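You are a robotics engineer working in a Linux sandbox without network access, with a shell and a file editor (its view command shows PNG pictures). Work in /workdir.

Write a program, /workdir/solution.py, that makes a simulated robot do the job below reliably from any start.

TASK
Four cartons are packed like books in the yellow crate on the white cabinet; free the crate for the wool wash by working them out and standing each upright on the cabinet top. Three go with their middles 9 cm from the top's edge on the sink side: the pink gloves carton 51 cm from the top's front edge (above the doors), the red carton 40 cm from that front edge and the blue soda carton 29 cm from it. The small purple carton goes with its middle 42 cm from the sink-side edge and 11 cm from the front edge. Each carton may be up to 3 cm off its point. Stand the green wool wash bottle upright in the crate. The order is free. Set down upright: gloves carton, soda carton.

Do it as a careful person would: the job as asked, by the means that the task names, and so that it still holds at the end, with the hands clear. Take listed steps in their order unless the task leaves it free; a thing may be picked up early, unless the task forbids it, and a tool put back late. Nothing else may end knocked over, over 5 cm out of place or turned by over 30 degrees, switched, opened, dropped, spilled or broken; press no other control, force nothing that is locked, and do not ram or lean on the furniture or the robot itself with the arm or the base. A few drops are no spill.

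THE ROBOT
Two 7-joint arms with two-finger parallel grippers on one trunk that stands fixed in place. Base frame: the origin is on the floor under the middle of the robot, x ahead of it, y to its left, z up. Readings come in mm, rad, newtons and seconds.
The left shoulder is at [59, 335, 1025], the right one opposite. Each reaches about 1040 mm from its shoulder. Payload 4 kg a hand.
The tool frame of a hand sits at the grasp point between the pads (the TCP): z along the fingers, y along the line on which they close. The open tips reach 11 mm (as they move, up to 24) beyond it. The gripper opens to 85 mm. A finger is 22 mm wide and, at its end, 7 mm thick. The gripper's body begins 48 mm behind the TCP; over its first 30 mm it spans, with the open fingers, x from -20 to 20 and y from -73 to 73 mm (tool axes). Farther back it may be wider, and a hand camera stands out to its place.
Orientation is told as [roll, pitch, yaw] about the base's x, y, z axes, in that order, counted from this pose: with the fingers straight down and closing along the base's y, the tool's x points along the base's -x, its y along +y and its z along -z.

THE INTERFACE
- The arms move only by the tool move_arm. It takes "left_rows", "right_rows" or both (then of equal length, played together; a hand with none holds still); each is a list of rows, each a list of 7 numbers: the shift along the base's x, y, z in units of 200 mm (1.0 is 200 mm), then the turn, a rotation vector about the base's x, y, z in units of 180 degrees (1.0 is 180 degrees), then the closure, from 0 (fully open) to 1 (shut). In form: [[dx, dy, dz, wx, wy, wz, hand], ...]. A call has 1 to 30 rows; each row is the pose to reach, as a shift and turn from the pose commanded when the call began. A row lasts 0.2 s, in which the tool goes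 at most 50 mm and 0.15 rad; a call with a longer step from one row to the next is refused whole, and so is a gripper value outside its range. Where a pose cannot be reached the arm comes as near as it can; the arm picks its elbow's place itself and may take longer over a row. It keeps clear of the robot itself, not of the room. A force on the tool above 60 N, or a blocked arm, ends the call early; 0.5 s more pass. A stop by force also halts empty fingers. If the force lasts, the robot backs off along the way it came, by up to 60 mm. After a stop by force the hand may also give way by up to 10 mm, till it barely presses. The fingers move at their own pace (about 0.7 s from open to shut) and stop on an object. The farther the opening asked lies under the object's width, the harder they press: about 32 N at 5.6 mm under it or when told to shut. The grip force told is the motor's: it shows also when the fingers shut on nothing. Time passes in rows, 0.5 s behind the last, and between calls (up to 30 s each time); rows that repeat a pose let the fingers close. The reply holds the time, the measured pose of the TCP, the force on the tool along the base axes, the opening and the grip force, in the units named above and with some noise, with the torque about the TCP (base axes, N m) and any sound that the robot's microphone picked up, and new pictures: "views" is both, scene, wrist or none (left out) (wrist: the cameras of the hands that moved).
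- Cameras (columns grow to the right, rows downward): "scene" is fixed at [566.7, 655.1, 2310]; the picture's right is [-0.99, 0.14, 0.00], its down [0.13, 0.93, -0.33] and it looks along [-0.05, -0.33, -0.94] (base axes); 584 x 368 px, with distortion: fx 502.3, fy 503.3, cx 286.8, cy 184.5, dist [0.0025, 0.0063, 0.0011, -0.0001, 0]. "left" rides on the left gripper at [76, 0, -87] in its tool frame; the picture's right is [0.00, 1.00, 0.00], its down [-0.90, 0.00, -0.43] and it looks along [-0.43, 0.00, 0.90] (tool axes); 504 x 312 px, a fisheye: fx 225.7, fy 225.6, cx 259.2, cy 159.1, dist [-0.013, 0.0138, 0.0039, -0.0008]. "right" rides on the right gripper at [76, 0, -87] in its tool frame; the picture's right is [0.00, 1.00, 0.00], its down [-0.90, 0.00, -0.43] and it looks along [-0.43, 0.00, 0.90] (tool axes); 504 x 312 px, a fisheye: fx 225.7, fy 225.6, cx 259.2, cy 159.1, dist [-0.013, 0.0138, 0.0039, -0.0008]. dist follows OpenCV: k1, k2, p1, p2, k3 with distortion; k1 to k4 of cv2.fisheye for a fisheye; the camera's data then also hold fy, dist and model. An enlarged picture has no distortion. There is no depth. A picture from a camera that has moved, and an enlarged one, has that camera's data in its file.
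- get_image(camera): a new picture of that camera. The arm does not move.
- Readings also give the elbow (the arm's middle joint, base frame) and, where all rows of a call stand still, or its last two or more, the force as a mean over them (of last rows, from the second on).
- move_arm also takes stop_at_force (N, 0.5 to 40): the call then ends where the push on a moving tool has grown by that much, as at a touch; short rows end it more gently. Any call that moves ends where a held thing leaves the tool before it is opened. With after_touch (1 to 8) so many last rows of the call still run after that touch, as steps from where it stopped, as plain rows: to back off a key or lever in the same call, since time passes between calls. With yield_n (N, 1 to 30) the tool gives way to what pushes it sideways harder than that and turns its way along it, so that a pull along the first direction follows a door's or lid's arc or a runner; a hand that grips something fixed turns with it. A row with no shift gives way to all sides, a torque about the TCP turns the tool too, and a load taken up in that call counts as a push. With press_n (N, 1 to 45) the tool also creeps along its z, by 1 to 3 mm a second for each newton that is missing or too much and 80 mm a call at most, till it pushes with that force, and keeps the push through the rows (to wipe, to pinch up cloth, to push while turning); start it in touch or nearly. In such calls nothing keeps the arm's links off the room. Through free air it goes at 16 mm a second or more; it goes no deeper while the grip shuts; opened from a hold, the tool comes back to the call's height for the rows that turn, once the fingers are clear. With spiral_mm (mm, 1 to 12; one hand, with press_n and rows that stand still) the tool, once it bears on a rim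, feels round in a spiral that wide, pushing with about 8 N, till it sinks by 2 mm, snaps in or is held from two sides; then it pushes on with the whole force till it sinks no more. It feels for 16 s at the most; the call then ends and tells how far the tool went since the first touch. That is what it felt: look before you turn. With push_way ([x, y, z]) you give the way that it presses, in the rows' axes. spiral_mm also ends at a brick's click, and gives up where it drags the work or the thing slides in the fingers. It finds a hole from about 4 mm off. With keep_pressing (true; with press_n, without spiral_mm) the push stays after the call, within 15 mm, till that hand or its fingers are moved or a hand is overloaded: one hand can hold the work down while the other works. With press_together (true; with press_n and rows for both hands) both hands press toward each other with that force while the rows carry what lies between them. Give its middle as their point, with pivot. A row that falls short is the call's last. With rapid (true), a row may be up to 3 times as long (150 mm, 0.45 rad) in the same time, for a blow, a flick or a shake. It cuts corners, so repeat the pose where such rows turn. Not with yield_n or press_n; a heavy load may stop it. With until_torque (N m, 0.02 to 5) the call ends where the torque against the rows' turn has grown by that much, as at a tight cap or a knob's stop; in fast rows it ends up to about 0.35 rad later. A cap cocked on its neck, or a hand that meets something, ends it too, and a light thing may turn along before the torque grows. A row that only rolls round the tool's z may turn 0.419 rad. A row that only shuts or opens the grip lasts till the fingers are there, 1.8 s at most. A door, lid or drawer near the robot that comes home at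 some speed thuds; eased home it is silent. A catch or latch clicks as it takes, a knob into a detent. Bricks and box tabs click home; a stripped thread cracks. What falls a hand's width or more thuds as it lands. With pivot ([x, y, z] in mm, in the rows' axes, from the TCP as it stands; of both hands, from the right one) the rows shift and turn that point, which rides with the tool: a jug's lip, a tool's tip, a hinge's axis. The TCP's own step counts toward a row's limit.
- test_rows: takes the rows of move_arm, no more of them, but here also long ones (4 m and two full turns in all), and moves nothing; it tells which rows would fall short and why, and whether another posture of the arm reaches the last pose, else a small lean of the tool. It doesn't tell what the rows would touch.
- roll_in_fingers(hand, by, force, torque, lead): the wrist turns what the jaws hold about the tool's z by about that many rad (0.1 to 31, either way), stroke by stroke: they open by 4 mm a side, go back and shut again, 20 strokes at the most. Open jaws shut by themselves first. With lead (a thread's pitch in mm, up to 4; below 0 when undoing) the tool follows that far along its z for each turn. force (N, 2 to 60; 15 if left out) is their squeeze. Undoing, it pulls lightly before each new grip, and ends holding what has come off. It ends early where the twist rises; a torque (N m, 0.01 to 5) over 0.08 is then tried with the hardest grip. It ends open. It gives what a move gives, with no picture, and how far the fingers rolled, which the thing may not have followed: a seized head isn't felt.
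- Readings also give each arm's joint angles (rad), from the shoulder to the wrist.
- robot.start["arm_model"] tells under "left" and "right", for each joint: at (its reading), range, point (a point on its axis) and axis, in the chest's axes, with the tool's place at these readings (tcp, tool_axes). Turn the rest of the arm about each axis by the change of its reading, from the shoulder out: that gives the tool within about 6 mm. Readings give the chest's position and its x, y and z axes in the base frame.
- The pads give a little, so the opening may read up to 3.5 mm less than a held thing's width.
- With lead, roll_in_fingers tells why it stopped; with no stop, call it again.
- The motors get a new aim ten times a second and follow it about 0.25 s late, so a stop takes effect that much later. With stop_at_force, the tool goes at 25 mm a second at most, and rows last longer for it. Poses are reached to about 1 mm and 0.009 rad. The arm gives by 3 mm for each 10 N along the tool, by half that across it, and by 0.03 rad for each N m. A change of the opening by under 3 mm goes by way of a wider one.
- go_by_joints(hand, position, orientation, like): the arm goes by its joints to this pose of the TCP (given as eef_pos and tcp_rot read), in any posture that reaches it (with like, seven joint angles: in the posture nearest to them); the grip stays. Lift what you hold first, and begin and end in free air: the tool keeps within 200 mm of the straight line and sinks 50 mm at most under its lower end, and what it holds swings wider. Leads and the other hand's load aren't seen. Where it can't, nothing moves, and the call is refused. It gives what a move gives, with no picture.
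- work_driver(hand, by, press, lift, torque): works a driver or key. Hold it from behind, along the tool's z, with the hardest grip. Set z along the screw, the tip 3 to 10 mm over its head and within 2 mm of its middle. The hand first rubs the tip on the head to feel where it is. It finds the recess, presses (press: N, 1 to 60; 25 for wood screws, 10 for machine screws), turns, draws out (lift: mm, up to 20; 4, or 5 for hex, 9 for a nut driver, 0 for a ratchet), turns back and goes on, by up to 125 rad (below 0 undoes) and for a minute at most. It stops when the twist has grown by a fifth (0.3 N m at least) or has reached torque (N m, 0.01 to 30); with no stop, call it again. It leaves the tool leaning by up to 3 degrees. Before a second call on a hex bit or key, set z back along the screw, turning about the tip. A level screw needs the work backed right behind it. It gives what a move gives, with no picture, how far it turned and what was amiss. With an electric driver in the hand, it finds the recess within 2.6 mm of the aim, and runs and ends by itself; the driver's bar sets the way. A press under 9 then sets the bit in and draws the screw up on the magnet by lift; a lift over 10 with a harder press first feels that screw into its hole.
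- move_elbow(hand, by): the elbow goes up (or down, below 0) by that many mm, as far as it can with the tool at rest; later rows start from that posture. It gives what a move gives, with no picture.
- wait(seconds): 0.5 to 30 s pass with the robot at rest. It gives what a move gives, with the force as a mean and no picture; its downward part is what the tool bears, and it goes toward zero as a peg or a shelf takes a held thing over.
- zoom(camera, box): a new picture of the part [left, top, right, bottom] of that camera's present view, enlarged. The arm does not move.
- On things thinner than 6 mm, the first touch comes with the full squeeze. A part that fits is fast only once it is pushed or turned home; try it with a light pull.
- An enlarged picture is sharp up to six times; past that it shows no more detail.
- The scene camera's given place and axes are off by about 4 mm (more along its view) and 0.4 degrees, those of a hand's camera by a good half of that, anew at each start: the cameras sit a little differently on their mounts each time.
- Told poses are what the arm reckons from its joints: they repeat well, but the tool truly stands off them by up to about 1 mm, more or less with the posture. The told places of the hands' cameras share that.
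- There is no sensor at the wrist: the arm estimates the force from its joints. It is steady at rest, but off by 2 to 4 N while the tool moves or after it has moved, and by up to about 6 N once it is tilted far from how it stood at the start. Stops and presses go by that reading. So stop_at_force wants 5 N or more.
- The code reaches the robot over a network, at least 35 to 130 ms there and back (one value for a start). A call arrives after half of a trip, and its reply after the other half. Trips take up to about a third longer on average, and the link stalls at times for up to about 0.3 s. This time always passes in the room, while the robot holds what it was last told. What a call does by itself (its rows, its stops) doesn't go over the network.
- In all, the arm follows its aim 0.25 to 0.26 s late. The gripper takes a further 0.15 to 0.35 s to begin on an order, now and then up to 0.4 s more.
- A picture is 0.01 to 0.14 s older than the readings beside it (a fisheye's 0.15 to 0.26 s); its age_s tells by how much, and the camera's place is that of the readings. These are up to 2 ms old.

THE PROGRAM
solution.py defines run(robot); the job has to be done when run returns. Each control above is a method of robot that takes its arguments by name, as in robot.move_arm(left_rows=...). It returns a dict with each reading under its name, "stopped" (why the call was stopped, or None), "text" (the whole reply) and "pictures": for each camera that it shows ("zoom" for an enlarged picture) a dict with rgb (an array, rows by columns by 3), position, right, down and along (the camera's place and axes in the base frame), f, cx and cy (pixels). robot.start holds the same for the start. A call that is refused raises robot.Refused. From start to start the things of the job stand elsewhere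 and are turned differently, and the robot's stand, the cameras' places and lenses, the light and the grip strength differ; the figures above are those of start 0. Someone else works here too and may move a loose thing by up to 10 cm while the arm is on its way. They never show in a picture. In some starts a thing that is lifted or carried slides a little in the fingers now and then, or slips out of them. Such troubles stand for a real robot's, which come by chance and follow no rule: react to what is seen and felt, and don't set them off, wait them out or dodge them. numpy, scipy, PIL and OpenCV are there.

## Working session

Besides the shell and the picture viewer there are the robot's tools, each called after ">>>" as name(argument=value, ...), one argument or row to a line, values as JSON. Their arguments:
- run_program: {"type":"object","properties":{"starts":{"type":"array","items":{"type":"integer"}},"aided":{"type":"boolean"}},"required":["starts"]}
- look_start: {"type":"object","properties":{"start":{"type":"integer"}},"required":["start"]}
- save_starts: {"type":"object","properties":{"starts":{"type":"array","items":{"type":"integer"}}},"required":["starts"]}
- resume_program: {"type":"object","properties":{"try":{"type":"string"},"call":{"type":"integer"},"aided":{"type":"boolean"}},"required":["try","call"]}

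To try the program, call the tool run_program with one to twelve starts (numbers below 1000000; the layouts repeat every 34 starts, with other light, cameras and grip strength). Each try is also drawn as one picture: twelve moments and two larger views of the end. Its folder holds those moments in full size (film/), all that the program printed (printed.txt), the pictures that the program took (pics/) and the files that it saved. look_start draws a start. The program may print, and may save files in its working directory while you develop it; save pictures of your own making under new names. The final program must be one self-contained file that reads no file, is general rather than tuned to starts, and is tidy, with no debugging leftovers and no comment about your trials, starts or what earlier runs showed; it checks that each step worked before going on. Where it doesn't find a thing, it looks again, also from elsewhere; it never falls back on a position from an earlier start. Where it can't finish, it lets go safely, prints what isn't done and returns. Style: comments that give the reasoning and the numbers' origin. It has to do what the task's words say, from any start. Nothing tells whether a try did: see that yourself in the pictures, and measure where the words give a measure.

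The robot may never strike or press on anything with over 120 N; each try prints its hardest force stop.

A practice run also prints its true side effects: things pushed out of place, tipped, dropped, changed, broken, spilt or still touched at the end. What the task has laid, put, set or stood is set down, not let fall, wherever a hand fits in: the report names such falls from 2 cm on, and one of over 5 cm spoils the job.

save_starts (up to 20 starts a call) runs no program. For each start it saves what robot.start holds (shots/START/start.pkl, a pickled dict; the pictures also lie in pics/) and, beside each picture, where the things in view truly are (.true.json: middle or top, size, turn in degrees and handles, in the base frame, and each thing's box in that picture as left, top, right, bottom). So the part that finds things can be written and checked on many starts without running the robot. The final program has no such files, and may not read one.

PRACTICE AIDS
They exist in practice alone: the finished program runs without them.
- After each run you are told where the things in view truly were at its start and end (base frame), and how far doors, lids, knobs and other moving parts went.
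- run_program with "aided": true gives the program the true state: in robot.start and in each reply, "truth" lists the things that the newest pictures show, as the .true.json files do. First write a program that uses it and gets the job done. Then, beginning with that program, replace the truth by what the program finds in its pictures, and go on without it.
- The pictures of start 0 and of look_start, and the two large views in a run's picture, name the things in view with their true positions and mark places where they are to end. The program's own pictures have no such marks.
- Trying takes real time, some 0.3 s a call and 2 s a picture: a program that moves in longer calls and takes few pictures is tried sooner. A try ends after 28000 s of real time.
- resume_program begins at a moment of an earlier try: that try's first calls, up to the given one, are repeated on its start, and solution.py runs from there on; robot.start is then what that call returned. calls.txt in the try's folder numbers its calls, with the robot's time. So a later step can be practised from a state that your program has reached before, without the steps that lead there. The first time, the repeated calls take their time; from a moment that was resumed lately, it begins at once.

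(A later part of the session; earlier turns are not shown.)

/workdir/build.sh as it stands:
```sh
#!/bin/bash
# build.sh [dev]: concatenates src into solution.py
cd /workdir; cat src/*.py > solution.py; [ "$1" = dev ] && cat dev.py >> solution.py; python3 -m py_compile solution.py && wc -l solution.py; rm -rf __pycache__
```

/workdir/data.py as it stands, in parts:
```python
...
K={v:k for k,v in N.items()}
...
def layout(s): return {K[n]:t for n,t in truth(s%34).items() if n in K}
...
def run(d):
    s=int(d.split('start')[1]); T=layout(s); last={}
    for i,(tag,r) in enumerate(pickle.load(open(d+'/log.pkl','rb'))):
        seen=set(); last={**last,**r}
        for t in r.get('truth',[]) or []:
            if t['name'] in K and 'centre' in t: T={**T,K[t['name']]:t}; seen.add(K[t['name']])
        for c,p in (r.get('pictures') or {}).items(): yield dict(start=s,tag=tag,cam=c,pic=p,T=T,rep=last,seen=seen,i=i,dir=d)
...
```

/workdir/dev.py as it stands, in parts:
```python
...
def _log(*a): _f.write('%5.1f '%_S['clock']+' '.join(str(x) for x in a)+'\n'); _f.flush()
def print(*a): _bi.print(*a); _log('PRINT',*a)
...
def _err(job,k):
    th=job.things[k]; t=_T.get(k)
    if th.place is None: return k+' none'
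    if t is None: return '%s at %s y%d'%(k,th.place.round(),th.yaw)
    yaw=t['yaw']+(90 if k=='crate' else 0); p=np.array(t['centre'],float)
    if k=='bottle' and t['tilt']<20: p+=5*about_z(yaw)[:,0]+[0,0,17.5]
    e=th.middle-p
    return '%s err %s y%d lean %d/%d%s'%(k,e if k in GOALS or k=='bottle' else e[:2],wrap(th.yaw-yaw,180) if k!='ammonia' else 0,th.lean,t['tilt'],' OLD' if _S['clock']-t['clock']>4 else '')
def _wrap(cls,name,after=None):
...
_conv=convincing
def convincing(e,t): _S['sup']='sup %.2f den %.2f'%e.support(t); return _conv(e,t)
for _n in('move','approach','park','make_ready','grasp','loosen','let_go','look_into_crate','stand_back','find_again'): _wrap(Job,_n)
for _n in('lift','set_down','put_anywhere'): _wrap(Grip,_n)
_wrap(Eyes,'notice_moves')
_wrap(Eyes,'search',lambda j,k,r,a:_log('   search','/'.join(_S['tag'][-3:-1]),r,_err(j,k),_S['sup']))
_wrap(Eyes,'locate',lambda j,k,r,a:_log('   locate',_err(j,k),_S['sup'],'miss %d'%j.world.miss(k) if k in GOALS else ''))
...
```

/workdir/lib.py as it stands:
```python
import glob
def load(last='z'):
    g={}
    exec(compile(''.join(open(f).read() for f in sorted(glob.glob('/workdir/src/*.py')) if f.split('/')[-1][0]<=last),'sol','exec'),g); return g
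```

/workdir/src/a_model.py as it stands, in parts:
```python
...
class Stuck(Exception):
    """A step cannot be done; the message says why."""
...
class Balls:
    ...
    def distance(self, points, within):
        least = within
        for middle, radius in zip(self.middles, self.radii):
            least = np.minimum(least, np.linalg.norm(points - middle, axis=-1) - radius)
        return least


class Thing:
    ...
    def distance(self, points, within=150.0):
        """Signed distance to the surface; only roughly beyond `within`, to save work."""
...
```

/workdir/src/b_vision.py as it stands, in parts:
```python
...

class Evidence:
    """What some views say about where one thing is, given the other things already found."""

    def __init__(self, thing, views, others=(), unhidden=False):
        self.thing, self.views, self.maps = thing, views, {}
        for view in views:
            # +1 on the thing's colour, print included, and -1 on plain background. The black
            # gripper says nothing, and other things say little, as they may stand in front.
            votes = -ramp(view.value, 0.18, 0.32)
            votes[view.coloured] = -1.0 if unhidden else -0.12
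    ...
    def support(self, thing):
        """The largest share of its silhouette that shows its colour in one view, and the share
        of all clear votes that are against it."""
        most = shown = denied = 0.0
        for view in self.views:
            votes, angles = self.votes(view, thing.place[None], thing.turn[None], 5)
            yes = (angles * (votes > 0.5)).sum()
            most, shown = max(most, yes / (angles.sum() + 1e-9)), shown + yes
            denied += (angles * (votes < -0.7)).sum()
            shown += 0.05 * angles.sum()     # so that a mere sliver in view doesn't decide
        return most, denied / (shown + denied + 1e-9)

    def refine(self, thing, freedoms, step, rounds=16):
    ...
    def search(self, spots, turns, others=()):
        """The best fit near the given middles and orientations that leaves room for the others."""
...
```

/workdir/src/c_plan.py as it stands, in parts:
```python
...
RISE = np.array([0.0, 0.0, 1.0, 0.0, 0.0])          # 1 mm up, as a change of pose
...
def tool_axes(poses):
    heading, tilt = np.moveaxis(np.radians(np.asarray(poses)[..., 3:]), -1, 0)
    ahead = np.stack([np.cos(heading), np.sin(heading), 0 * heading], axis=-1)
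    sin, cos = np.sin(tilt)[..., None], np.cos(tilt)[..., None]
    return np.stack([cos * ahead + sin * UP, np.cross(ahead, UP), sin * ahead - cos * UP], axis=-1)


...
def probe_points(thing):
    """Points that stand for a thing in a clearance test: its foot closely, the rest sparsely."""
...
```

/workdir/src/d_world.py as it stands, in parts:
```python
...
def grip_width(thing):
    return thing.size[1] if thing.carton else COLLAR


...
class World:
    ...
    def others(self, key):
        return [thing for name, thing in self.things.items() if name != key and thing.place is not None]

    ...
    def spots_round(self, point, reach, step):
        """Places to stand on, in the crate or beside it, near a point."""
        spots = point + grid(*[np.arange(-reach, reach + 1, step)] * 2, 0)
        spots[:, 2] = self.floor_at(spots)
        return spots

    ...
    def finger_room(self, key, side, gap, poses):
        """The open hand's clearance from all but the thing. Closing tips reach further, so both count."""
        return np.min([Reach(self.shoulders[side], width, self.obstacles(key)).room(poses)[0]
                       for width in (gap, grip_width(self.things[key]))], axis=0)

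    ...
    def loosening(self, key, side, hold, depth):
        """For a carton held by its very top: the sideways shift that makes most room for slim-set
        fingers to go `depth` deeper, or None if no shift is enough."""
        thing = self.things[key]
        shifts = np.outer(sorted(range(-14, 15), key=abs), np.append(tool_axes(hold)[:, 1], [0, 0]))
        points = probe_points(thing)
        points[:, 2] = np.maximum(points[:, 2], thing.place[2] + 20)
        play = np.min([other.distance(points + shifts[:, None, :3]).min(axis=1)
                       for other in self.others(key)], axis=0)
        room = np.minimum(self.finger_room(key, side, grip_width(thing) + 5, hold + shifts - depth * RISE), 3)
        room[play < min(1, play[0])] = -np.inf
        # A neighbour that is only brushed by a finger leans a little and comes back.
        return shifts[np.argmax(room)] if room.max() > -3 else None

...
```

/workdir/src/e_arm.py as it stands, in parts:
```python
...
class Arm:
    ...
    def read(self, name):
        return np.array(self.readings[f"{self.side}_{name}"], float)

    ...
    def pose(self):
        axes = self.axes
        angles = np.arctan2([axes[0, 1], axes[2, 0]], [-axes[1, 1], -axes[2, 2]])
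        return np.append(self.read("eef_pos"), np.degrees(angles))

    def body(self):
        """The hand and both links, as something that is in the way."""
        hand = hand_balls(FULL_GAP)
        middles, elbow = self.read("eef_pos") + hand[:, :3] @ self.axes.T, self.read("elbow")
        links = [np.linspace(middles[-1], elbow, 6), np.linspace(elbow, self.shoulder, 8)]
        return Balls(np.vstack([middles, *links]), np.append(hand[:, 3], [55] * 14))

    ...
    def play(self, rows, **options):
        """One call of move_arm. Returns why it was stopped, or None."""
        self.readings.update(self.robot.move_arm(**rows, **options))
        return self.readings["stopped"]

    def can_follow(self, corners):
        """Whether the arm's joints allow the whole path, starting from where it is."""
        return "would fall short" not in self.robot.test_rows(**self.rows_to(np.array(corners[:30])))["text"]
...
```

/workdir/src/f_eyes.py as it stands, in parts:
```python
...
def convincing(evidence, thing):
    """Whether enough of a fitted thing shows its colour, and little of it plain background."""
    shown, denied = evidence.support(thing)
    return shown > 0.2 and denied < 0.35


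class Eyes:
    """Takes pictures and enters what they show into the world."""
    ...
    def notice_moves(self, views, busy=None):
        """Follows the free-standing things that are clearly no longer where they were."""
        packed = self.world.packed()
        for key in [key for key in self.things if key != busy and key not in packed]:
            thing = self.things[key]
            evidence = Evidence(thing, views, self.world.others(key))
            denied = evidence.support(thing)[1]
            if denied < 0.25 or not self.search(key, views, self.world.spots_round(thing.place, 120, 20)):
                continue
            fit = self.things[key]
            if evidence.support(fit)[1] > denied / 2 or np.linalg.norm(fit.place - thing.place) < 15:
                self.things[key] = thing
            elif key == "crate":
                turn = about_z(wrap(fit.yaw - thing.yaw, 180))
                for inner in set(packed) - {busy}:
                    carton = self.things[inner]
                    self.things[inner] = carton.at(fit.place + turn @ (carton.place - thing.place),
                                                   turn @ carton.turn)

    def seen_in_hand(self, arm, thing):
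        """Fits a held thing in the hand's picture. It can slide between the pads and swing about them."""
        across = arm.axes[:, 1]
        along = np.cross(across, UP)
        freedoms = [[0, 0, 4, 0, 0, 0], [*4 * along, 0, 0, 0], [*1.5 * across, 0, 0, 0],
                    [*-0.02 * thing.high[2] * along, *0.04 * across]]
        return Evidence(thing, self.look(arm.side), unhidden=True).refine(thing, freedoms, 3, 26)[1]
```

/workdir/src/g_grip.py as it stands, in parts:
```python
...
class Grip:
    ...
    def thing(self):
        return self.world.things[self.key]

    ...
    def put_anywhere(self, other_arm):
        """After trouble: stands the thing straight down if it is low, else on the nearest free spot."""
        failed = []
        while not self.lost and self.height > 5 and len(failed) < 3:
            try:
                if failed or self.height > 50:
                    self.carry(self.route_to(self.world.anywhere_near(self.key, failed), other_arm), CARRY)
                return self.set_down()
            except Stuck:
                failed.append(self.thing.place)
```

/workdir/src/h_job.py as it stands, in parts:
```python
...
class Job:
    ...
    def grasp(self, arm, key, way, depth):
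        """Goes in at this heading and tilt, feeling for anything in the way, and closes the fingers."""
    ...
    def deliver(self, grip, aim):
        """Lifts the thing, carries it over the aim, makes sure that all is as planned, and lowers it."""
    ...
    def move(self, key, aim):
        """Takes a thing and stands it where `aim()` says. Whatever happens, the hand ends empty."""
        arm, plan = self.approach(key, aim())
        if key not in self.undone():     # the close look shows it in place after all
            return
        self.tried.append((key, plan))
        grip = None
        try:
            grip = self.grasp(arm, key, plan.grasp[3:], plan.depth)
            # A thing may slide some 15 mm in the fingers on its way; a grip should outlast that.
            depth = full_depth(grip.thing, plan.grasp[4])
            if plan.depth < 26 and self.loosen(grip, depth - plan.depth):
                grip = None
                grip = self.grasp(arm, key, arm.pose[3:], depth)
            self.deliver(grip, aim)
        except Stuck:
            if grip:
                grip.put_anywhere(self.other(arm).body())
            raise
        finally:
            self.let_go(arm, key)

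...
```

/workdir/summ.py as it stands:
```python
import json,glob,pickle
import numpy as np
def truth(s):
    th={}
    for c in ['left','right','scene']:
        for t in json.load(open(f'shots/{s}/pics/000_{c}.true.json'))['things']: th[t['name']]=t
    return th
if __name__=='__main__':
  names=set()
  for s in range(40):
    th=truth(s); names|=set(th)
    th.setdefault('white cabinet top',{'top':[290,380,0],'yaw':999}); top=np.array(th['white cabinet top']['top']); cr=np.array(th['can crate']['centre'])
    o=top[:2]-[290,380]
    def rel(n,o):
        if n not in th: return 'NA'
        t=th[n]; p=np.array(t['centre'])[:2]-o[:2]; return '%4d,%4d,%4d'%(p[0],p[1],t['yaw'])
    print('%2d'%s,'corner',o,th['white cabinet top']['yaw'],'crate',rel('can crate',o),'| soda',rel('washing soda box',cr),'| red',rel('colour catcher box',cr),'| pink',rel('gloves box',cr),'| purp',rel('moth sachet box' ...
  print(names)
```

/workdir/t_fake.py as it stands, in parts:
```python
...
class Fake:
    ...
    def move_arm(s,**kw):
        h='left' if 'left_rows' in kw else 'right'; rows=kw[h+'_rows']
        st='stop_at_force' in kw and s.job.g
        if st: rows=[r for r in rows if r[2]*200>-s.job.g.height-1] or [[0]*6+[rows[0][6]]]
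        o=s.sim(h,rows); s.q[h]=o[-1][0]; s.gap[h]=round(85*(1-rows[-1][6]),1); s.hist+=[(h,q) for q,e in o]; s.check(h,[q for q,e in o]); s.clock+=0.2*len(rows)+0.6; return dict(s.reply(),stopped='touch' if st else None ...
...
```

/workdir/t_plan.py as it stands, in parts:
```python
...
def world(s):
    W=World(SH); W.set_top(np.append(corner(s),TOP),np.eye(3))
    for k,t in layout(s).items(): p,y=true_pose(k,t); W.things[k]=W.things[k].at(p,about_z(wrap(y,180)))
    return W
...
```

```bash
cd /workdir && cat > t_jumps.py <<'E'
import sys,pickle,glob,numpy as np
from data import *
for d in sorted(glob.glob('runs/'+sys.argv[1])):
    if not glob.glob(d+'/log.pkl'): continue
    s=int(d.split('start')[1]); T=layout(s); out=[]
    for i,(tag,r) in enumerate(pickle.load(open(d+'/log.pkl','rb'))):
        for t in r.get('truth') or []:
            k=K.get(t['name'])
            if k and 'centre' in t:
                j=np.subtract(t['centre'],T[k]['centre'])
                if np.linalg.norm(j)>4 and tag.split('/')[0]!=k and not (k in('pink','red','blue','purple') and j[2]**2<9 and np.linalg.norm(j)>100): out.append('%s@%d:%s%s'%(k,i,tag,j.round().astype(int)))
                T[k]=t
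    print(d,' '.join(out)[:400])
E
python3 t_jumps.py '0[01][0-9]*' | grep -v "^runs/00[78]_start[0-9]* $"
```

```text
runs/003_start0 
runs/004_start2 pink@8:shut[ 18 -19  -1] purple@8:shut[  6 -15   0] blue@24:lift[ 6 -4  0] pink@35:near[-45  89   1] red@35:near[-29  68   3] blue@35:near[-21  71   4] purple@35:near[-31  52   0] crate@35:near[-27  54   0] pink@38:shut[ 2 -6  1] red@38:shut[ 0 -4 -1] blue@38:shut[ 0 -6  0] pink@41:lift[ -1 -28   0] red@41:lift[  0 -14  -2] blue@41:lift[ -1 -17  -4] pink@51:near[  0 -10   0] purple@51:near[ 0 -6  
runs/005_start2 pink@9:lift[ 0  1 20] pink@11:lift[  5  -1 136] pink@13:carry[405   3   3] pink@14:lower[ -3  -1 -15] pink@15:set[   2    0 -123] pink@17:open[  8   1 -23] blue@24:lift[ 1 -1 19] blue@26:lift[ -1   1 157] blue@29:lower[   2   -1 -160] blue@30:set[ -1   0 -19] red@39:lift[ 1  0 20] red@41:lift[ -1  -1 155] red@44:lower[   0    1 -155] red@45:set[  0   0 -25] purple@55:lift[ 0  1 19] purple@57:lift[
runs/006_start35 pink@10:lift[ 0  0 14] pink@11:lift[ 1  0 32] pink@12:lift[ 0 -1 34] pink@13:lift[-2  1 25] pink@17:lower[ -1  -1 -81] pink@18:set[  0   0 -29] blue@25:lift[ 1  1 15] blue@26:lift[-1  0 30] blue@27:lift[ 1  0 35] blue@28:lift[-1  0 79] blue@31:lower[  -2   -2 -134] blue@32:set[  1   1 -30] red@39:lift[ 0  0 14] red@40:lift[-1  0 31] red@41:lift[ 1 -1 35] red@42:lift[ 0  1 98] red@45:lower[   6    
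runs/006_start36 pink@21:lift[ 1  0 15] pink@22:lift[ 0  0 30] pink@23:lift[-1  0 36] pink@24:lift[ 2  1 24] pink@28:lower[  1   2 -80] pink@29:set[ -1   0 -29] blue@36:lift[ 0  1 15] blue@37:lift[ 0  0 31] blue@38:lift[ 0 -1 34] blue@39:lift[ 0  0 82] blue@42:lower[  -1    0 -134] blue@43:set[  2   1 -30] red@50:lift[ 0  0 16] red@51:lift[ 0  0 29] red@52:lift[ 0  1 36] red@53:lift[ 1 -2 97] red@56:lower[   7   -
runs/006_start43 pink@10:lift[ 0  0 15] pink@11:lift[ 1  0 30] pink@12:lift[-1  0 35] pink@13:lift[-1 -1 25] pink@17:lower[  1   2 -79] pink@18:set[ -1  -1 -30] blue@25:lift[ 0 -1 15] blue@26:lift[ 0  1 30] blue@27:lift[ 0  0 35] blue@28:lift[ 1 -1 82] blue@30:carry[170   2  -4] blue@31:lower[   1   -1 -135] blue@32:set[ -1   0 -25] red@39:lift[ 1  0 15] red@40:lift[ 0 -1 30] red@41:lift[ 0  1 35] red@42:lift[-1  
runs/006_start47 pink@10:lift[ 0  0 14] pink@11:lift[ 0  0 31] pink@12:lift[-1  1 34] pink@13:lift[ 0  0 26] bottle@14:carry[22 -1  0] pink@17:lower[  0  -1 -80] pink@18:set[ -1   0 -20] pink@19:open[-31   0 -11] blue@25:lift[ 0  1 15] blue@26:lift[ 0  0 30] blue@27:lift[-1 -1 35] blue@28:lift[ 2  0 81] blue@31:lower[   0    0 -133] blue@32:set[ -1   0 -31] red@40:lift[ 0  0 30] red@41:lift[ 0  0 35] red@42:lift[ 
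runs/006_start58 pink@10:lift[ 0  0 15] pink@11:lift[ 0  0 29] pink@12:lift[ 0 -1 36] pink@13:lift[ 0  1 25] pink@15:carry[ -1 -96   2] pink@17:lower[  1   1 -79] pink@18:set[ -1   0 -30] blue@25:lift[ 0  0 15] blue@26:lift[ 0 -1 29] blue@27:lift[ 0  1 36] blue@28:lift[ 0 -1 81] blue@31:lower[   1    0 -136] blue@32:set[ -1  -1 -29] red@39:lift[ 1  0 16] red@40:lift[-1  0 30] red@41:lift[ 0  0 35] red@42:lift[-1 -
runs/006_start59 pink@10:lift[ 0  0 14] pink@11:lift[ 0  0 31] pink@12:lift[ 1  0 34] pink@13:lift[ 0  0 26] pink@17:lower[ -1   0 -76] pink@18:set[  1   0 -31] blue@25:lift[ 1 -1 14] blue@26:lift[ -1  -1 -14] blue@37:lift[ 1  1 15] blue@38:lift[-1 -2 31] blue@39:lift[ 0  1 34] blue@40:lift[ 0  0 77] blue@43:lower[  -1   -1 -134] blue@44:set[  0   0 -27] red@51:lift[ 1 -1 16] red@52:lift[-1  1 28] red@53:lift[ 1  
runs/006_start62 pink@10:lift[-1  1 16] pink@11:lift[ 0  0 29] pink@12:lift[ 0 -1 35] pink@13:lift[ 1  1 25] bottle@14:carry[13  0  1] pink@17:lower[ -1   0 -79] pink@18:set[  0   0 -24] pink@19:open[-22   0  -9] blue@25:lift[-1  0 16] blue@26:lift[ 1  0 30] blue@27:lift[ 0 -1 35] blue@28:lift[ 0  2 80] blue@31:lower[   0   -1 -136] blue@32:set[  0   1 -30] red@39:lift[ 1  0 15] red@40:lift[-1  0 30] red@41:lift[ 
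runs/006_start63 pink@10:lift[ 1  0 15] pink@11:lift[ 0 -1 29] pink@12:lift[-1  2 36] pink@13:lift[ 1 -1 22] pink@15:carry[ -1 -94   0] pink@17:lower[ -1   0 -79] pink@18:set[  0  -1 -27] blue@25:lift[-1  0 14] blue@26:lift[  1   0 -14] blue@37:lift[ 0  0 16] blue@38:lift[ 0  0 29] blue@39:lift[ 0  0 31] blue@40:lift[ 0  0 80] blue@43:lower[   1    0 -136] blue@44:set[ -1   0 -25] red@51:lift[ 0  0 16] red@52:lift
runs/006_start69 pink@10:lift[ 0 -1 14] pink@11:lift[ 0  0 30] pink@12:lift[ 0  1 35] pink@13:lift[ 0 -1 25] pink@17:lower[ -1   0 -77] pink@18:set[  1   0 -30] blue@25:lift[-1 -2 12] blue@26:lift[ 1  1 33] blue@27:lift[-1  1 35] blue@28:lift[ 1 -1 78] blue@31:lower[  -1    1 -132] blue@32:set[  0   0 -30] red@39:lift[ 1  0 15] red@40:lift[-1 -1 30] red@41:lift[ 0  1 35] red@42:lift[ 0 -1 98] red@45:lower[   5    
runs/006_start70 pink@21:lift[ 0  0 14] pink@22:lift[ 0  0 31] pink@23:lift[ 0  0 34] pink@24:lift[ 0  0 26] pink@28:lower[  0   1 -79] pink@29:set[  1   0 -29] blue@36:lift[ 0  0 14] blue@37:lift[-1  1 30] blue@38:lift[ 1 -1 36] blue@39:lift[ 1  0 80] blue@40:carry[  -1 -243   -6] blue@41:carry[170  -1  -5] blue@42:lower[   1    1 -136] blue@43:set[ -1   0 -17] red@50:lift[ 1  1 14] red@51:lift[ 0 -1 31] red@52:l
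runs/006_start93 pink@10:lift[ 0 -1 16] pink@11:lift[ 0  1 30] pink@12:lift[-1  0 34] pink@13:lift[ 2  0 26] pink@14:carry[184 -10  -4] pink@15:carry[   0 -118    3] pink@16:carry[210  -1  -4] pink@17:lower[  0   1 -76] pink@18:set[  1  -1 -29] blue@25:lift[0 0 8] blue@26:lift[ 0  0 -8] blue@36:lift[ 0  0 15] blue@37:lift[ 0  1 31] blue@38:lift[ 0 -1 32] blue@39:lift[ 1 -1 82] blue@40:carry[  -2 -223   -5] blue@42
runs/006_start96 pink@10:lift[ 0  0 14] pink@11:lift[-1  0 31] pink@12:lift[ 0  0 34] pink@13:lift[ 0  1 26] bottle@14:carry[9 0 0] pink@17:lower[  0   0 -78] pink@18:set[ -1   0 -24] pink@19:open[-25   0 -10] blue@26:lift[-1  0 25] blue@27:lift[ 0  0 40] blue@28:lift[-1  0 78] red@29:carry[  0 -59  -7] purple@29:carry[  0 -39   0] blue@30:carry[ 136 -169 -223] blue@31:[  6 -21  -7]
runs/009_start0 
runs/009_start32 
runs/009_start59 red@67:blue/deepen[-1  9  0] purple@67:blue/deepen[-2  8  0] crate@67:blue/deepen[-1  9  0]
runs/009_start7 
runs/011_start10 
runs/011_start11 red@54:blue/loosen[0 6 0] purple@54:blue/loosen[0 6 0] crate@54:blue/loosen[0 6 0]
runs/011_start16 
runs/011_start21 
runs/011_start32 
runs/011_start7 
```

```bash
cd /workdir && grep -n "blue" runs/011_start11/log.txt | cut -c1-150 | head -24; python3 - <<'E'
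from data import *
for s in (11,25,0,10):
    T=layout(s); c=np.array(T['crate']['centre'][:2]); print(s,T['crate']['yaw'],{k:((np.array(T[k]['centre'][:2])-c).round().tolist(),T[k]['yaw']) for k in('blue','red','pink','purple')})
E
```

```text
18: 34.2    search look_into_crate True blue err [ 1.2 -0.9  0. ] y0 lean 0/0 sup 0.69 den 0.05
41: 72.9 #43 blue/approach/choose/make_ready r 12 [ 500  -40 1300] 25/45 F [-2  0 -1] g 54.0 0.1 q [ 0.4  0.  -0.3  1.3  0.2  1.  -0.3]  
42: 74.5 #44 blue/approach/choose/make_ready r 0 [ 500  -40 1300] 25/45 F [-1  1  0] g 54.0 0.0 q [ 0.4  0.  -0.3  1.3  0.2  1.  -0.3]  
44: 77.7 #46 blue/approach r 6 [ 477   22 1192] 0/25 F [-2 -1  1] g 74.9 0.1 q [ 0.7  0.4 -0.3  1.   0.5  1.5 -1. ]  
45: 77.7    locate blue err [ 1.4 -0.2  0. ] y0 lean 0/0 sup 0.98 den 0.00 miss 269
46: 79.9 #50 blue/approach r 6 [ 510   22 1099] 0/25 F [-3  1  1] g 74.9 0.1 q [ 0.7  0.4 -0.3  1.3  0.5  1.2 -1. ]  
47: 79.9    locate blue err [ 2.1 -0.1  0. ] y0 lean 0/0 sup 0.98 den 0.00 miss 269
48: 83.1 #52 blue/grasp r 12 [ 512   23 1044] 0/25 F [-2  0  0] g 74.9 0.0 q [ 0.7  0.4 -0.2  1.4  0.5  1.1 -1.1]  
49: 85.0 #53 blue/grasp r 1 [ 511   23 1045] 0/25 F [-1  0  1] g 55.1 28.3 q [ 0.7  0.4 -0.2  1.4  0.5  1.1 -1.1]  
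50: 86.8 #55 blue/loosen r 5 [ 512   32 1048] 0/25 F [-3 -2 -7] g 55.1 28.6 q [ 0.7  0.5 -0.2  1.4  0.5  1.1 -1.1]  
51: 88.5 #56 blue/loosen/set_down r 5 [ 513   33 1045] 0/25 F [-2  0 -1] g 55.1 28.6 q [ 0.7  0.5 -0.2  1.4  0.5  1.1 -1.1]  (right hand): the force o
52: 89.7 #57 blue/loosen r 1 [ 511   34 1045] 0/25 F [ 0  0 -1] g 60.8 0.0 q [ 0.7  0.5 -0.2  1.4  0.5  1.1 -1.1]  
53: 91.3 #58 blue/grasp r 5 [ 513   33 1027] 0/25 F [-3  1  0] g 60.8 0.1 q [ 0.7  0.5 -0.2  1.4  0.5  1.  -1.1]  
54: 92.4 #59 blue/grasp r 1 [ 513   33 1027] 0/25 F [-2  1  1] g 55.1 22.9 q [ 0.7  0.5 -0.2  1.4  0.5  1.  -1.1]  
55: 95.7 #61 blue/lift r 5 [ 513   32 1066] 0/25 F [-2  0 -9] g 55.1 23.0 q [ 0.7  0.4 -0.2  1.3  0.5  1.1 -1.1]  
56: 95.7    slide 2.7 blue err [ 9.3  0.4 -2.8] y0 lean 4/0
57:102.7 #63 blue r 30 [ 678 -157 1105] 47/24 F [-2 -1 -6] g 54.7 28.9 q [-0.1  0.6 -0.6  1.   0.1  1.2  0.5]  
58:104.7 #64 blue r 7 [ 655 -209 1052] 62/25 F [ 0  0 -9] g 54.7 29.1 q [-0.3  0.6 -0.7  1.2  0.1  1.2  0.9]  
59:104.7    slide 5.7 blue err [ 4.5  6.  -0.6] y0 lean 4/1
60:107.6 #68 blue/set_down r 9 [ 654 -208 1028] 62/25 F [ 0  1 -4] g 54.7 28.7 q [-0.3  0.7 -0.7  1.2  0.1  1.1  0.9]  (right hand): the force on the 
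61:108.7 #69 blue/let_go r 1 [ 655 -209 1029] 62/25 F [0 0 0] g 69.5 0.1 q [-0.3  0.7 -0.7  1.2  0.1  1.1  0.9]  
62:110.5 #70 blue/let_go r 6 [ 654 -208 1083] 62/25 F [0 1 0] g 69.5 0.0 q [-0.3  0.6 -0.7  1.1  0.1  1.3  0.9]  
63:112.3 #72 blue/let_go r 6 [ 639 -238 1176] 62/25 F [-1  0  0] g 69.5 0.1 q [-0.3  0.6 -0.7  0.8  0.   1.6  0.9]  
64:112.3    locate blue err [0.8 1.9 0. ] y0 lean 0/0 sup 1.00 den 0.00 miss 0
11 -90.0 {'blue': ([22.0, 96.0], 0.0), 'red': ([0.0, 33.0], 0.0), 'pink': ([0.0, -11.0], 0.0), 'purple': ([0.0, -55.0], 0.0)}
25 -90.0 {'blue': ([0.0, 85.0], 0.0), 'red': ([0.0, 33.0], 0.0), 'pink': ([0.0, -11.0], 0.0), 'purple': ([0.0, -55.0], 0.0)}
0 -90.0 {'blue': ([0.0, 85.0], 0.0), 'red': ([0.0, 33.0], 0.0), 'pink': ([0.0, -11.0], 0.0), 'purple': ([0.0, -55.0], 0.0)}
10 -90.0 {'blue': ([33.0, 94.0], 0.0), 'red': ([0.0, 33.0], 0.0), 'pink': ([0.0, -11.0], 0.0), 'purple': ([0.0, -55.0], 0.0)}
```

```bash
cd /workdir && python3 - <<'E'
import re
def sub(f,a,b):
    s=open(f).read(); assert s.count(a)==1,(f,a,s.count(a)); open(f,'w').write(s.replace(a,b))
sub('src/b_vision.py','''        """The largest share of its silhouette that shows its colour in one view, and the share
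        of all clear votes that are against it."""
        most = shown = denied = 0.0
        for view in self.views:
            votes, angles = self.votes(view, thing.place[None], thing.turn[None], 5)
            yes = (angles * (votes > 0.5)).sum()
            most, shown = max(most, yes / (angles.sum() + 1e-9)), shown + yes
            denied += (angles * (votes < -0.7)).sum()
            shown += 0.05 * angles.sum()     # so that a mere sliver in view doesn't decide
        return most, denied / (shown + denied + 1e-9)
''','''        """How well the views bear out a thing in this pose."""
        sums = []
        for view in self.views:
            votes, angles = self.votes(view, thing.place[None], thing.turn[None], 5)
            sums.append([angles[votes > 0.5].sum(), angles[votes < -0.7].sum(), angles.sum() + 1e-9])
        yes, no, whole = np.transpose(sums)
        # A little of the whole counts as "yes", so that a mere sliver in view doesn't decide.
        return Support((yes / whole).max(), no.sum() / (yes + no + 0.05 * whole).sum(), yes.sum())
''')
sub('src/b_vision.py','''class Evidence:
''','''# For a thing in some pose: the largest share of its silhouette that has its colour in any one view,
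# the share of all clear votes that are against it, and the solid angle of its colour in all views.
Support = namedtuple("Support", "shown denied area")


class Evidence:
''')
sub('src/f_eyes.py','''    shown, denied = evidence.support(thing)
    return shown > 0.2 and denied < 0.35
''','''    support = evidence.support(thing)
    return support.shown > 0.2 and support.denied < 0.35
''')
sub('src/f_eyes.py','''        """Follows the free-standing things that are clearly no longer where they were."""
''','''        """Follows the free-standing things that are clearly no longer where they were.

        White labels look like background too, so a new place only counts if it explains more colour.
        """
''')
sub('src/f_eyes.py','''            denied = evidence.support(thing)[1]
            if denied < 0.25 or not self.search(key, views, self.world.spots_round(thing.place, 120, 20)):
                continue
            fit = self.things[key]
            if evidence.support(fit)[1] > denied / 2 or np.linalg.norm(fit.place - thing.place) < 15:
''','''            old = evidence.support(thing)
            if old.denied < 0.2 or not self.search(key, views, self.world.spots_round(thing.place, 120, 20)):
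                continue
            fit = self.things[key]
            if evidence.support(fit).area < 1.2 * old.area or np.linalg.norm(fit.place - thing.place) < 20:
''')
sub('src/f_eyes.py','''        freedoms = [[0, 0, 4, 0, 0, 0], [*4 * along, 0, 0, 0], [*1.5 * across, 0, 0, 0],
                    [*-0.02 * thing.high[2] * along, *0.04 * across]]
''','''        freedoms = [[0, 0, 4, 0, 0, 0], [*1.5 * across, 0, 0, 0]]
        if thing.carton:       # the bottle's round neck shows neither, and its weight keeps it hanging
            freedoms += [[*4 * along, 0, 0, 0], [*-0.02 * thing.high[2] * along, *0.04 * across]]
''')
sub('src/d_world.py','''        shifts = np.outer(sorted(range(-14, 15), key=abs), np.append(tool_axes(hold)[:, 1], [0, 0]))
        points = probe_points(thing)
        points[:, 2] = np.maximum(points[:, 2], thing.place[2] + 20)
        play = np.min([other.distance(points + shifts[:, None, :3]).min(axis=1)
                       for other in self.others(key)], axis=0)
        room = np.minimum(self.finger_room(key, side, grip_width(thing) + 5, hold + shifts - depth * RISE), 3)
        room[play < min(1, play[0])] = -np.inf
''','''        shifts = np.outer(np.outer(range(15), [1, -1]), np.append(tool_axes(hold)[:, 1], [0, 0]))
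        points = probe_points(thing)
        points[:, 2] = np.maximum(points[:, 2], thing.place[2] + 20)
        play = np.min([other.distance(points + shifts[:, None, :3]).min(axis=1)
                       for other in self.others(key)], axis=0)
        play = np.minimum.accumulate(play.reshape(-1, 2)).ravel()     # either way, up to the first touch
        room = np.minimum(self.finger_room(key, side, grip_width(thing) + 5, hold + shifts - depth * RISE), 3)
        room[play < min(1, play[0])] = -np.inf
''')
sub('dev.py',"'sup %.2f den %.2f'%e.support(t)","'sup %.2f den %.2f'%e.support(t)[:2]")
sub('dev.py',"_wrap(Eyes,'notice_moves')","""_nm=Eyes.notice_moves
def _notice(self,*a):
    b=dict(self.things); _nm(self,*a)
    for k in b:
        if self.things[k] is not b[k]: _log('   NOTICED',_err(self,k),'shift',(self.things[k].place-b[k].place).round())
Eyes.notice_moves=_notice
_wrap(Eyes,'notice_moves')""")
sub('dev.py',"lambda j,k,r,a:_log('   search',","lambda j,k,r,a:'notice_moves' in _S['tag'] or _log('   search',")
E
cat t_fake.py
```

```text
"""Kinematic stand-in for the robot: runs the Job's planning and motion offline with true places."""
import lib,sys,time,pickle; G=lib.load('h'); globals().update(G)
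import data,kin0
from t_survey import true_pose
np.set_printoptions(precision=1,suppress=True,linewidth=220)
class Fake:
    class Refused(Exception): pass
    def __init__(s,n):
        s.start=pickle.load(open(f'shots/{n}/start.pkl','rb')); s.k={h:kin0.Arm(s.start['arm_model'][h],np.array(s.start['chest position'])) for h in('left','right')}
        s.q={h:np.array(s.start[h+'_joint angles']) for h in s.k}; s.gap={h:85. for h in s.k}; s.hist=[]; s.near=(999,); s.dev=[]; s.clock=0; s.job=None
    def reply(s):
        r={'stopped':None,'text':'','clock':s.clock}
        for h in s.k:
            p,R,P,_=s.k[h].fk(s.q[h]); r.update({h+'_eef_pos':p,h+'_tcp_rot':Rotation.from_matrix(R@ZERO_AXES).as_euler('xyz'),h+'_joint angles':s.q[h],h+'_elbow':P[3],h+'_finger_gap':s.gap[h]+(4.6 if s.gap[h] in(35.4,) else 8 if s.gap[h] in (47,40) else 0),h+'_gripper_force':10,h+'_wrist_force':np.zeros(3)})
        return r
    def sim(s,h,rows):
        k=s.k[h]; q=s.q[h]; p0,R0,_,_=k.fk(q); last=np.zeros(6); out=[]
        for row in np.array(rows):
            a,b=Rotation.from_rotvec(last[3:]*np.pi),Rotation.from_rotvec(row[3:6]*np.pi); d=(b*a.inv()).as_rotvec(); n=int(max(np.linalg.norm(row[:3]-last[:3])*200/20,np.linalg.norm(d)/0.08))+1
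            for f in np.arange(1,n+1)/n:
                p=p0+200*(last[:3]+(row[:3]-last[:3])*f); R=(Rotation.from_rotvec(d*f)*a).as_matrix()@R0; q=k.ik(q,p,R,it=2)
            if np.linalg.norm(k.fk(q)[0]-p)>1: q=k.ik(q,p,R,it=25)
            out.append((q,np.linalg.norm(k.fk(q)[0]-p))); last=row[:6]
        return out
    def check(s,h,Q):
        P=np.array([s.k[h].fk(q)[2] for q in Q]); pts=np.vstack([np.linspace(P[:,1],P[:,3],6).reshape(-1,3),np.linspace(P[:,3],P[:,5],8).reshape(-1,3)])
        for o in s.job.world.obstacles(): s.near=min(s.near,(int(o.distance(pts).min()-48),o.name[:7],h[0],s.job.seq[-1] if s.job.seq else ''))
    def test_rows(s,**kw):
        h='left' if 'left_rows' in kw else 'right'; return {'text':'would fall short' if max(e for q,e in s.sim(h,kw[h+'_rows']))>5 else 'ok'}
    def move_arm(s,**kw):
        h='left' if 'left_rows' in kw else 'right'; rows=kw[h+'_rows']
        st='stop_at_force' in kw and s.job.g
        if st: rows=[r for r in rows if r[2]*200>-s.job.g.height-1] or [[0]*6+[rows[0][6]]]
        o=s.sim(h,rows); s.q[h]=o[-1][0]; s.gap[h]=round(85*(1-rows[-1][6]),1); s.hist+=[(h,q) for q,e in o]; s.check(h,[q for q,e in o]); s.clock+=0.2*len(rows)+0.6; return dict(s.reply(),stopped='touch' if st else None)
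    def go_by_joints(s,hand,position,orientation,like):
        q0=s.q[hand]; s.q[hand]=s.k[hand].ik(np.array(like,float),np.array(position),Rotation.from_euler('xyz',orientation).as_matrix()@ZERO_AXES,it=20); P=np.array([s.k[hand].fk(q)[0] for q in np.linspace(q0,s.q[hand],15)]); s.dev.append((np.linalg.norm(P-np.linspace(P[0],P[-1],15),axis=1).max(),min(P[0,2],P[-1,2])-P[:,2].min())); s.clock+=3; return s.reply()
class FEyes(Eyes):
    def look(s,*c): return []
    def locate(s,*a,**k): pass
    def notice_moves(s,*a,**k): pass
    def seen_in_hand(s,arm,th): return th
    def find_packed(s,*a,**k): return True
    def find_room(s,v):
        s.world.set_top(np.append(data.corner(s.n),TOP),np.eye(3))
        for k,t in data.layout(s.n).items(): p,y=true_pose(k,t); s.things[k]=s.things[k].at(p,about_z(wrap(y,180)))
        return True
class FJob(Job):
    def move(s,key,aim): s.seq.append(key[:3]); return Job.move(s,key,aim)
    def grasp(s,arm,key,*a): s.seq[-1]+=arm.side[0].upper(); s.g=None; s.g=Job.grasp(s,arm,key,*a); return s.g
    def let_go(s,*a): s.g=None; return Job.let_go(s,*a)
def stats(R):
    o=[]
    for h in R.k:
        Q=np.array([q for hh,q in R.hist if hh==h][17:]); sw=[]
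        for q in Q:
            _,_,P,_=R.k[h].fk(q); a=P[5]-P[1]; a/=np.linalg.norm(a); u=UP-a*a[2]; u/=np.linalg.norm(u); e=P[3]-P[1]; 
            if P[5][0]>330: sw.append(np.degrees(np.arctan2(e@np.cross(u,a)*(1 if h=='left' else -1),e@u)))
        o.append('%s q%.1f %s'%(h[0],abs(Q[:,[0,2,4,6]]).max(),np.round([min(sw),max(sw)]) if sw else ''))
    return ' '.join(o)
def go(n):
    R=Fake(n); J=FJob(R); J.eyes.__class__=FEyes; J.eyes.n=n; J.g=None; J.seq=[]; R.job=J; t=time.time()
    try: J.work()
    except Stuck as e: print('STOP',e)
    print(n,'%ds %ds'%(time.time()-t,R.clock),' '.join(J.seq),J.undone(),stats(R),R.near,flush=True); return R,J
if __name__=='__main__':
    if len(sys.argv)>2: exec(sys.argv[2],G)
    for n in eval(sys.argv[1]): go(n)
```

```bash
cd /workdir && python3 - <<'E'
def sub(f,a,b):
    s=open(f).read(); assert s.count(a)==1,(f,a,s.count(a)); open(f,'w').write(s.replace(a,b))
sub('src/g_grip.py','''        """After trouble: stands the thing straight down if it is low, else on the nearest free spot."""
        failed = []
        while not self.lost and self.height > 5 and len(failed) < 3:
            try:
                if failed or self.height > 50:
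''','''        """After trouble: stands the thing straight down if it is low, else on the nearest free spot.
        If no spot will do, it is at least lowered onto what is under it."""
        failed = []
        for elsewhere in (self.height > 50, True, True, False):
            if self.lost or self.height <= 5:
                return
            try:
                if elsewhere:
''')
sub('src/e_arm.py','''        self.readings.update(self.robot.move_arm(**rows, **options))
        return''','''        try:
            self.readings.update(self.robot.move_arm(**rows, **options))
        except self.robot.Refused as refusal:
            raise Stuck(f"a move was refused: {refusal}") from refusal
        return''')
sub('src/h_job.py','''        grip = None
        try:
            grip = self.grasp(arm, key, plan.grasp[3:], plan.depth)
''','''        try:
            grip = self.grasp(arm, key, plan.grasp[3:], plan.depth)
''')
sub('src/h_job.py','''                grip = None
                grip = self.grasp(arm, key, arm.pose[3:], depth)
            self.deliver(grip, aim)
        except Stuck:
            if grip:
                grip.put_anywhere(self.other(arm).body())
            raise
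        finally:
''','''                grip = self.grasp(arm, key, arm.pose[3:], depth)
            try:
                self.deliver(grip, aim)
            except Stuck:
                grip.put_anywhere(self.other(arm).body())
                raise
        finally:
''')
E
./build.sh dev
```

```text
1572 solution.py
```

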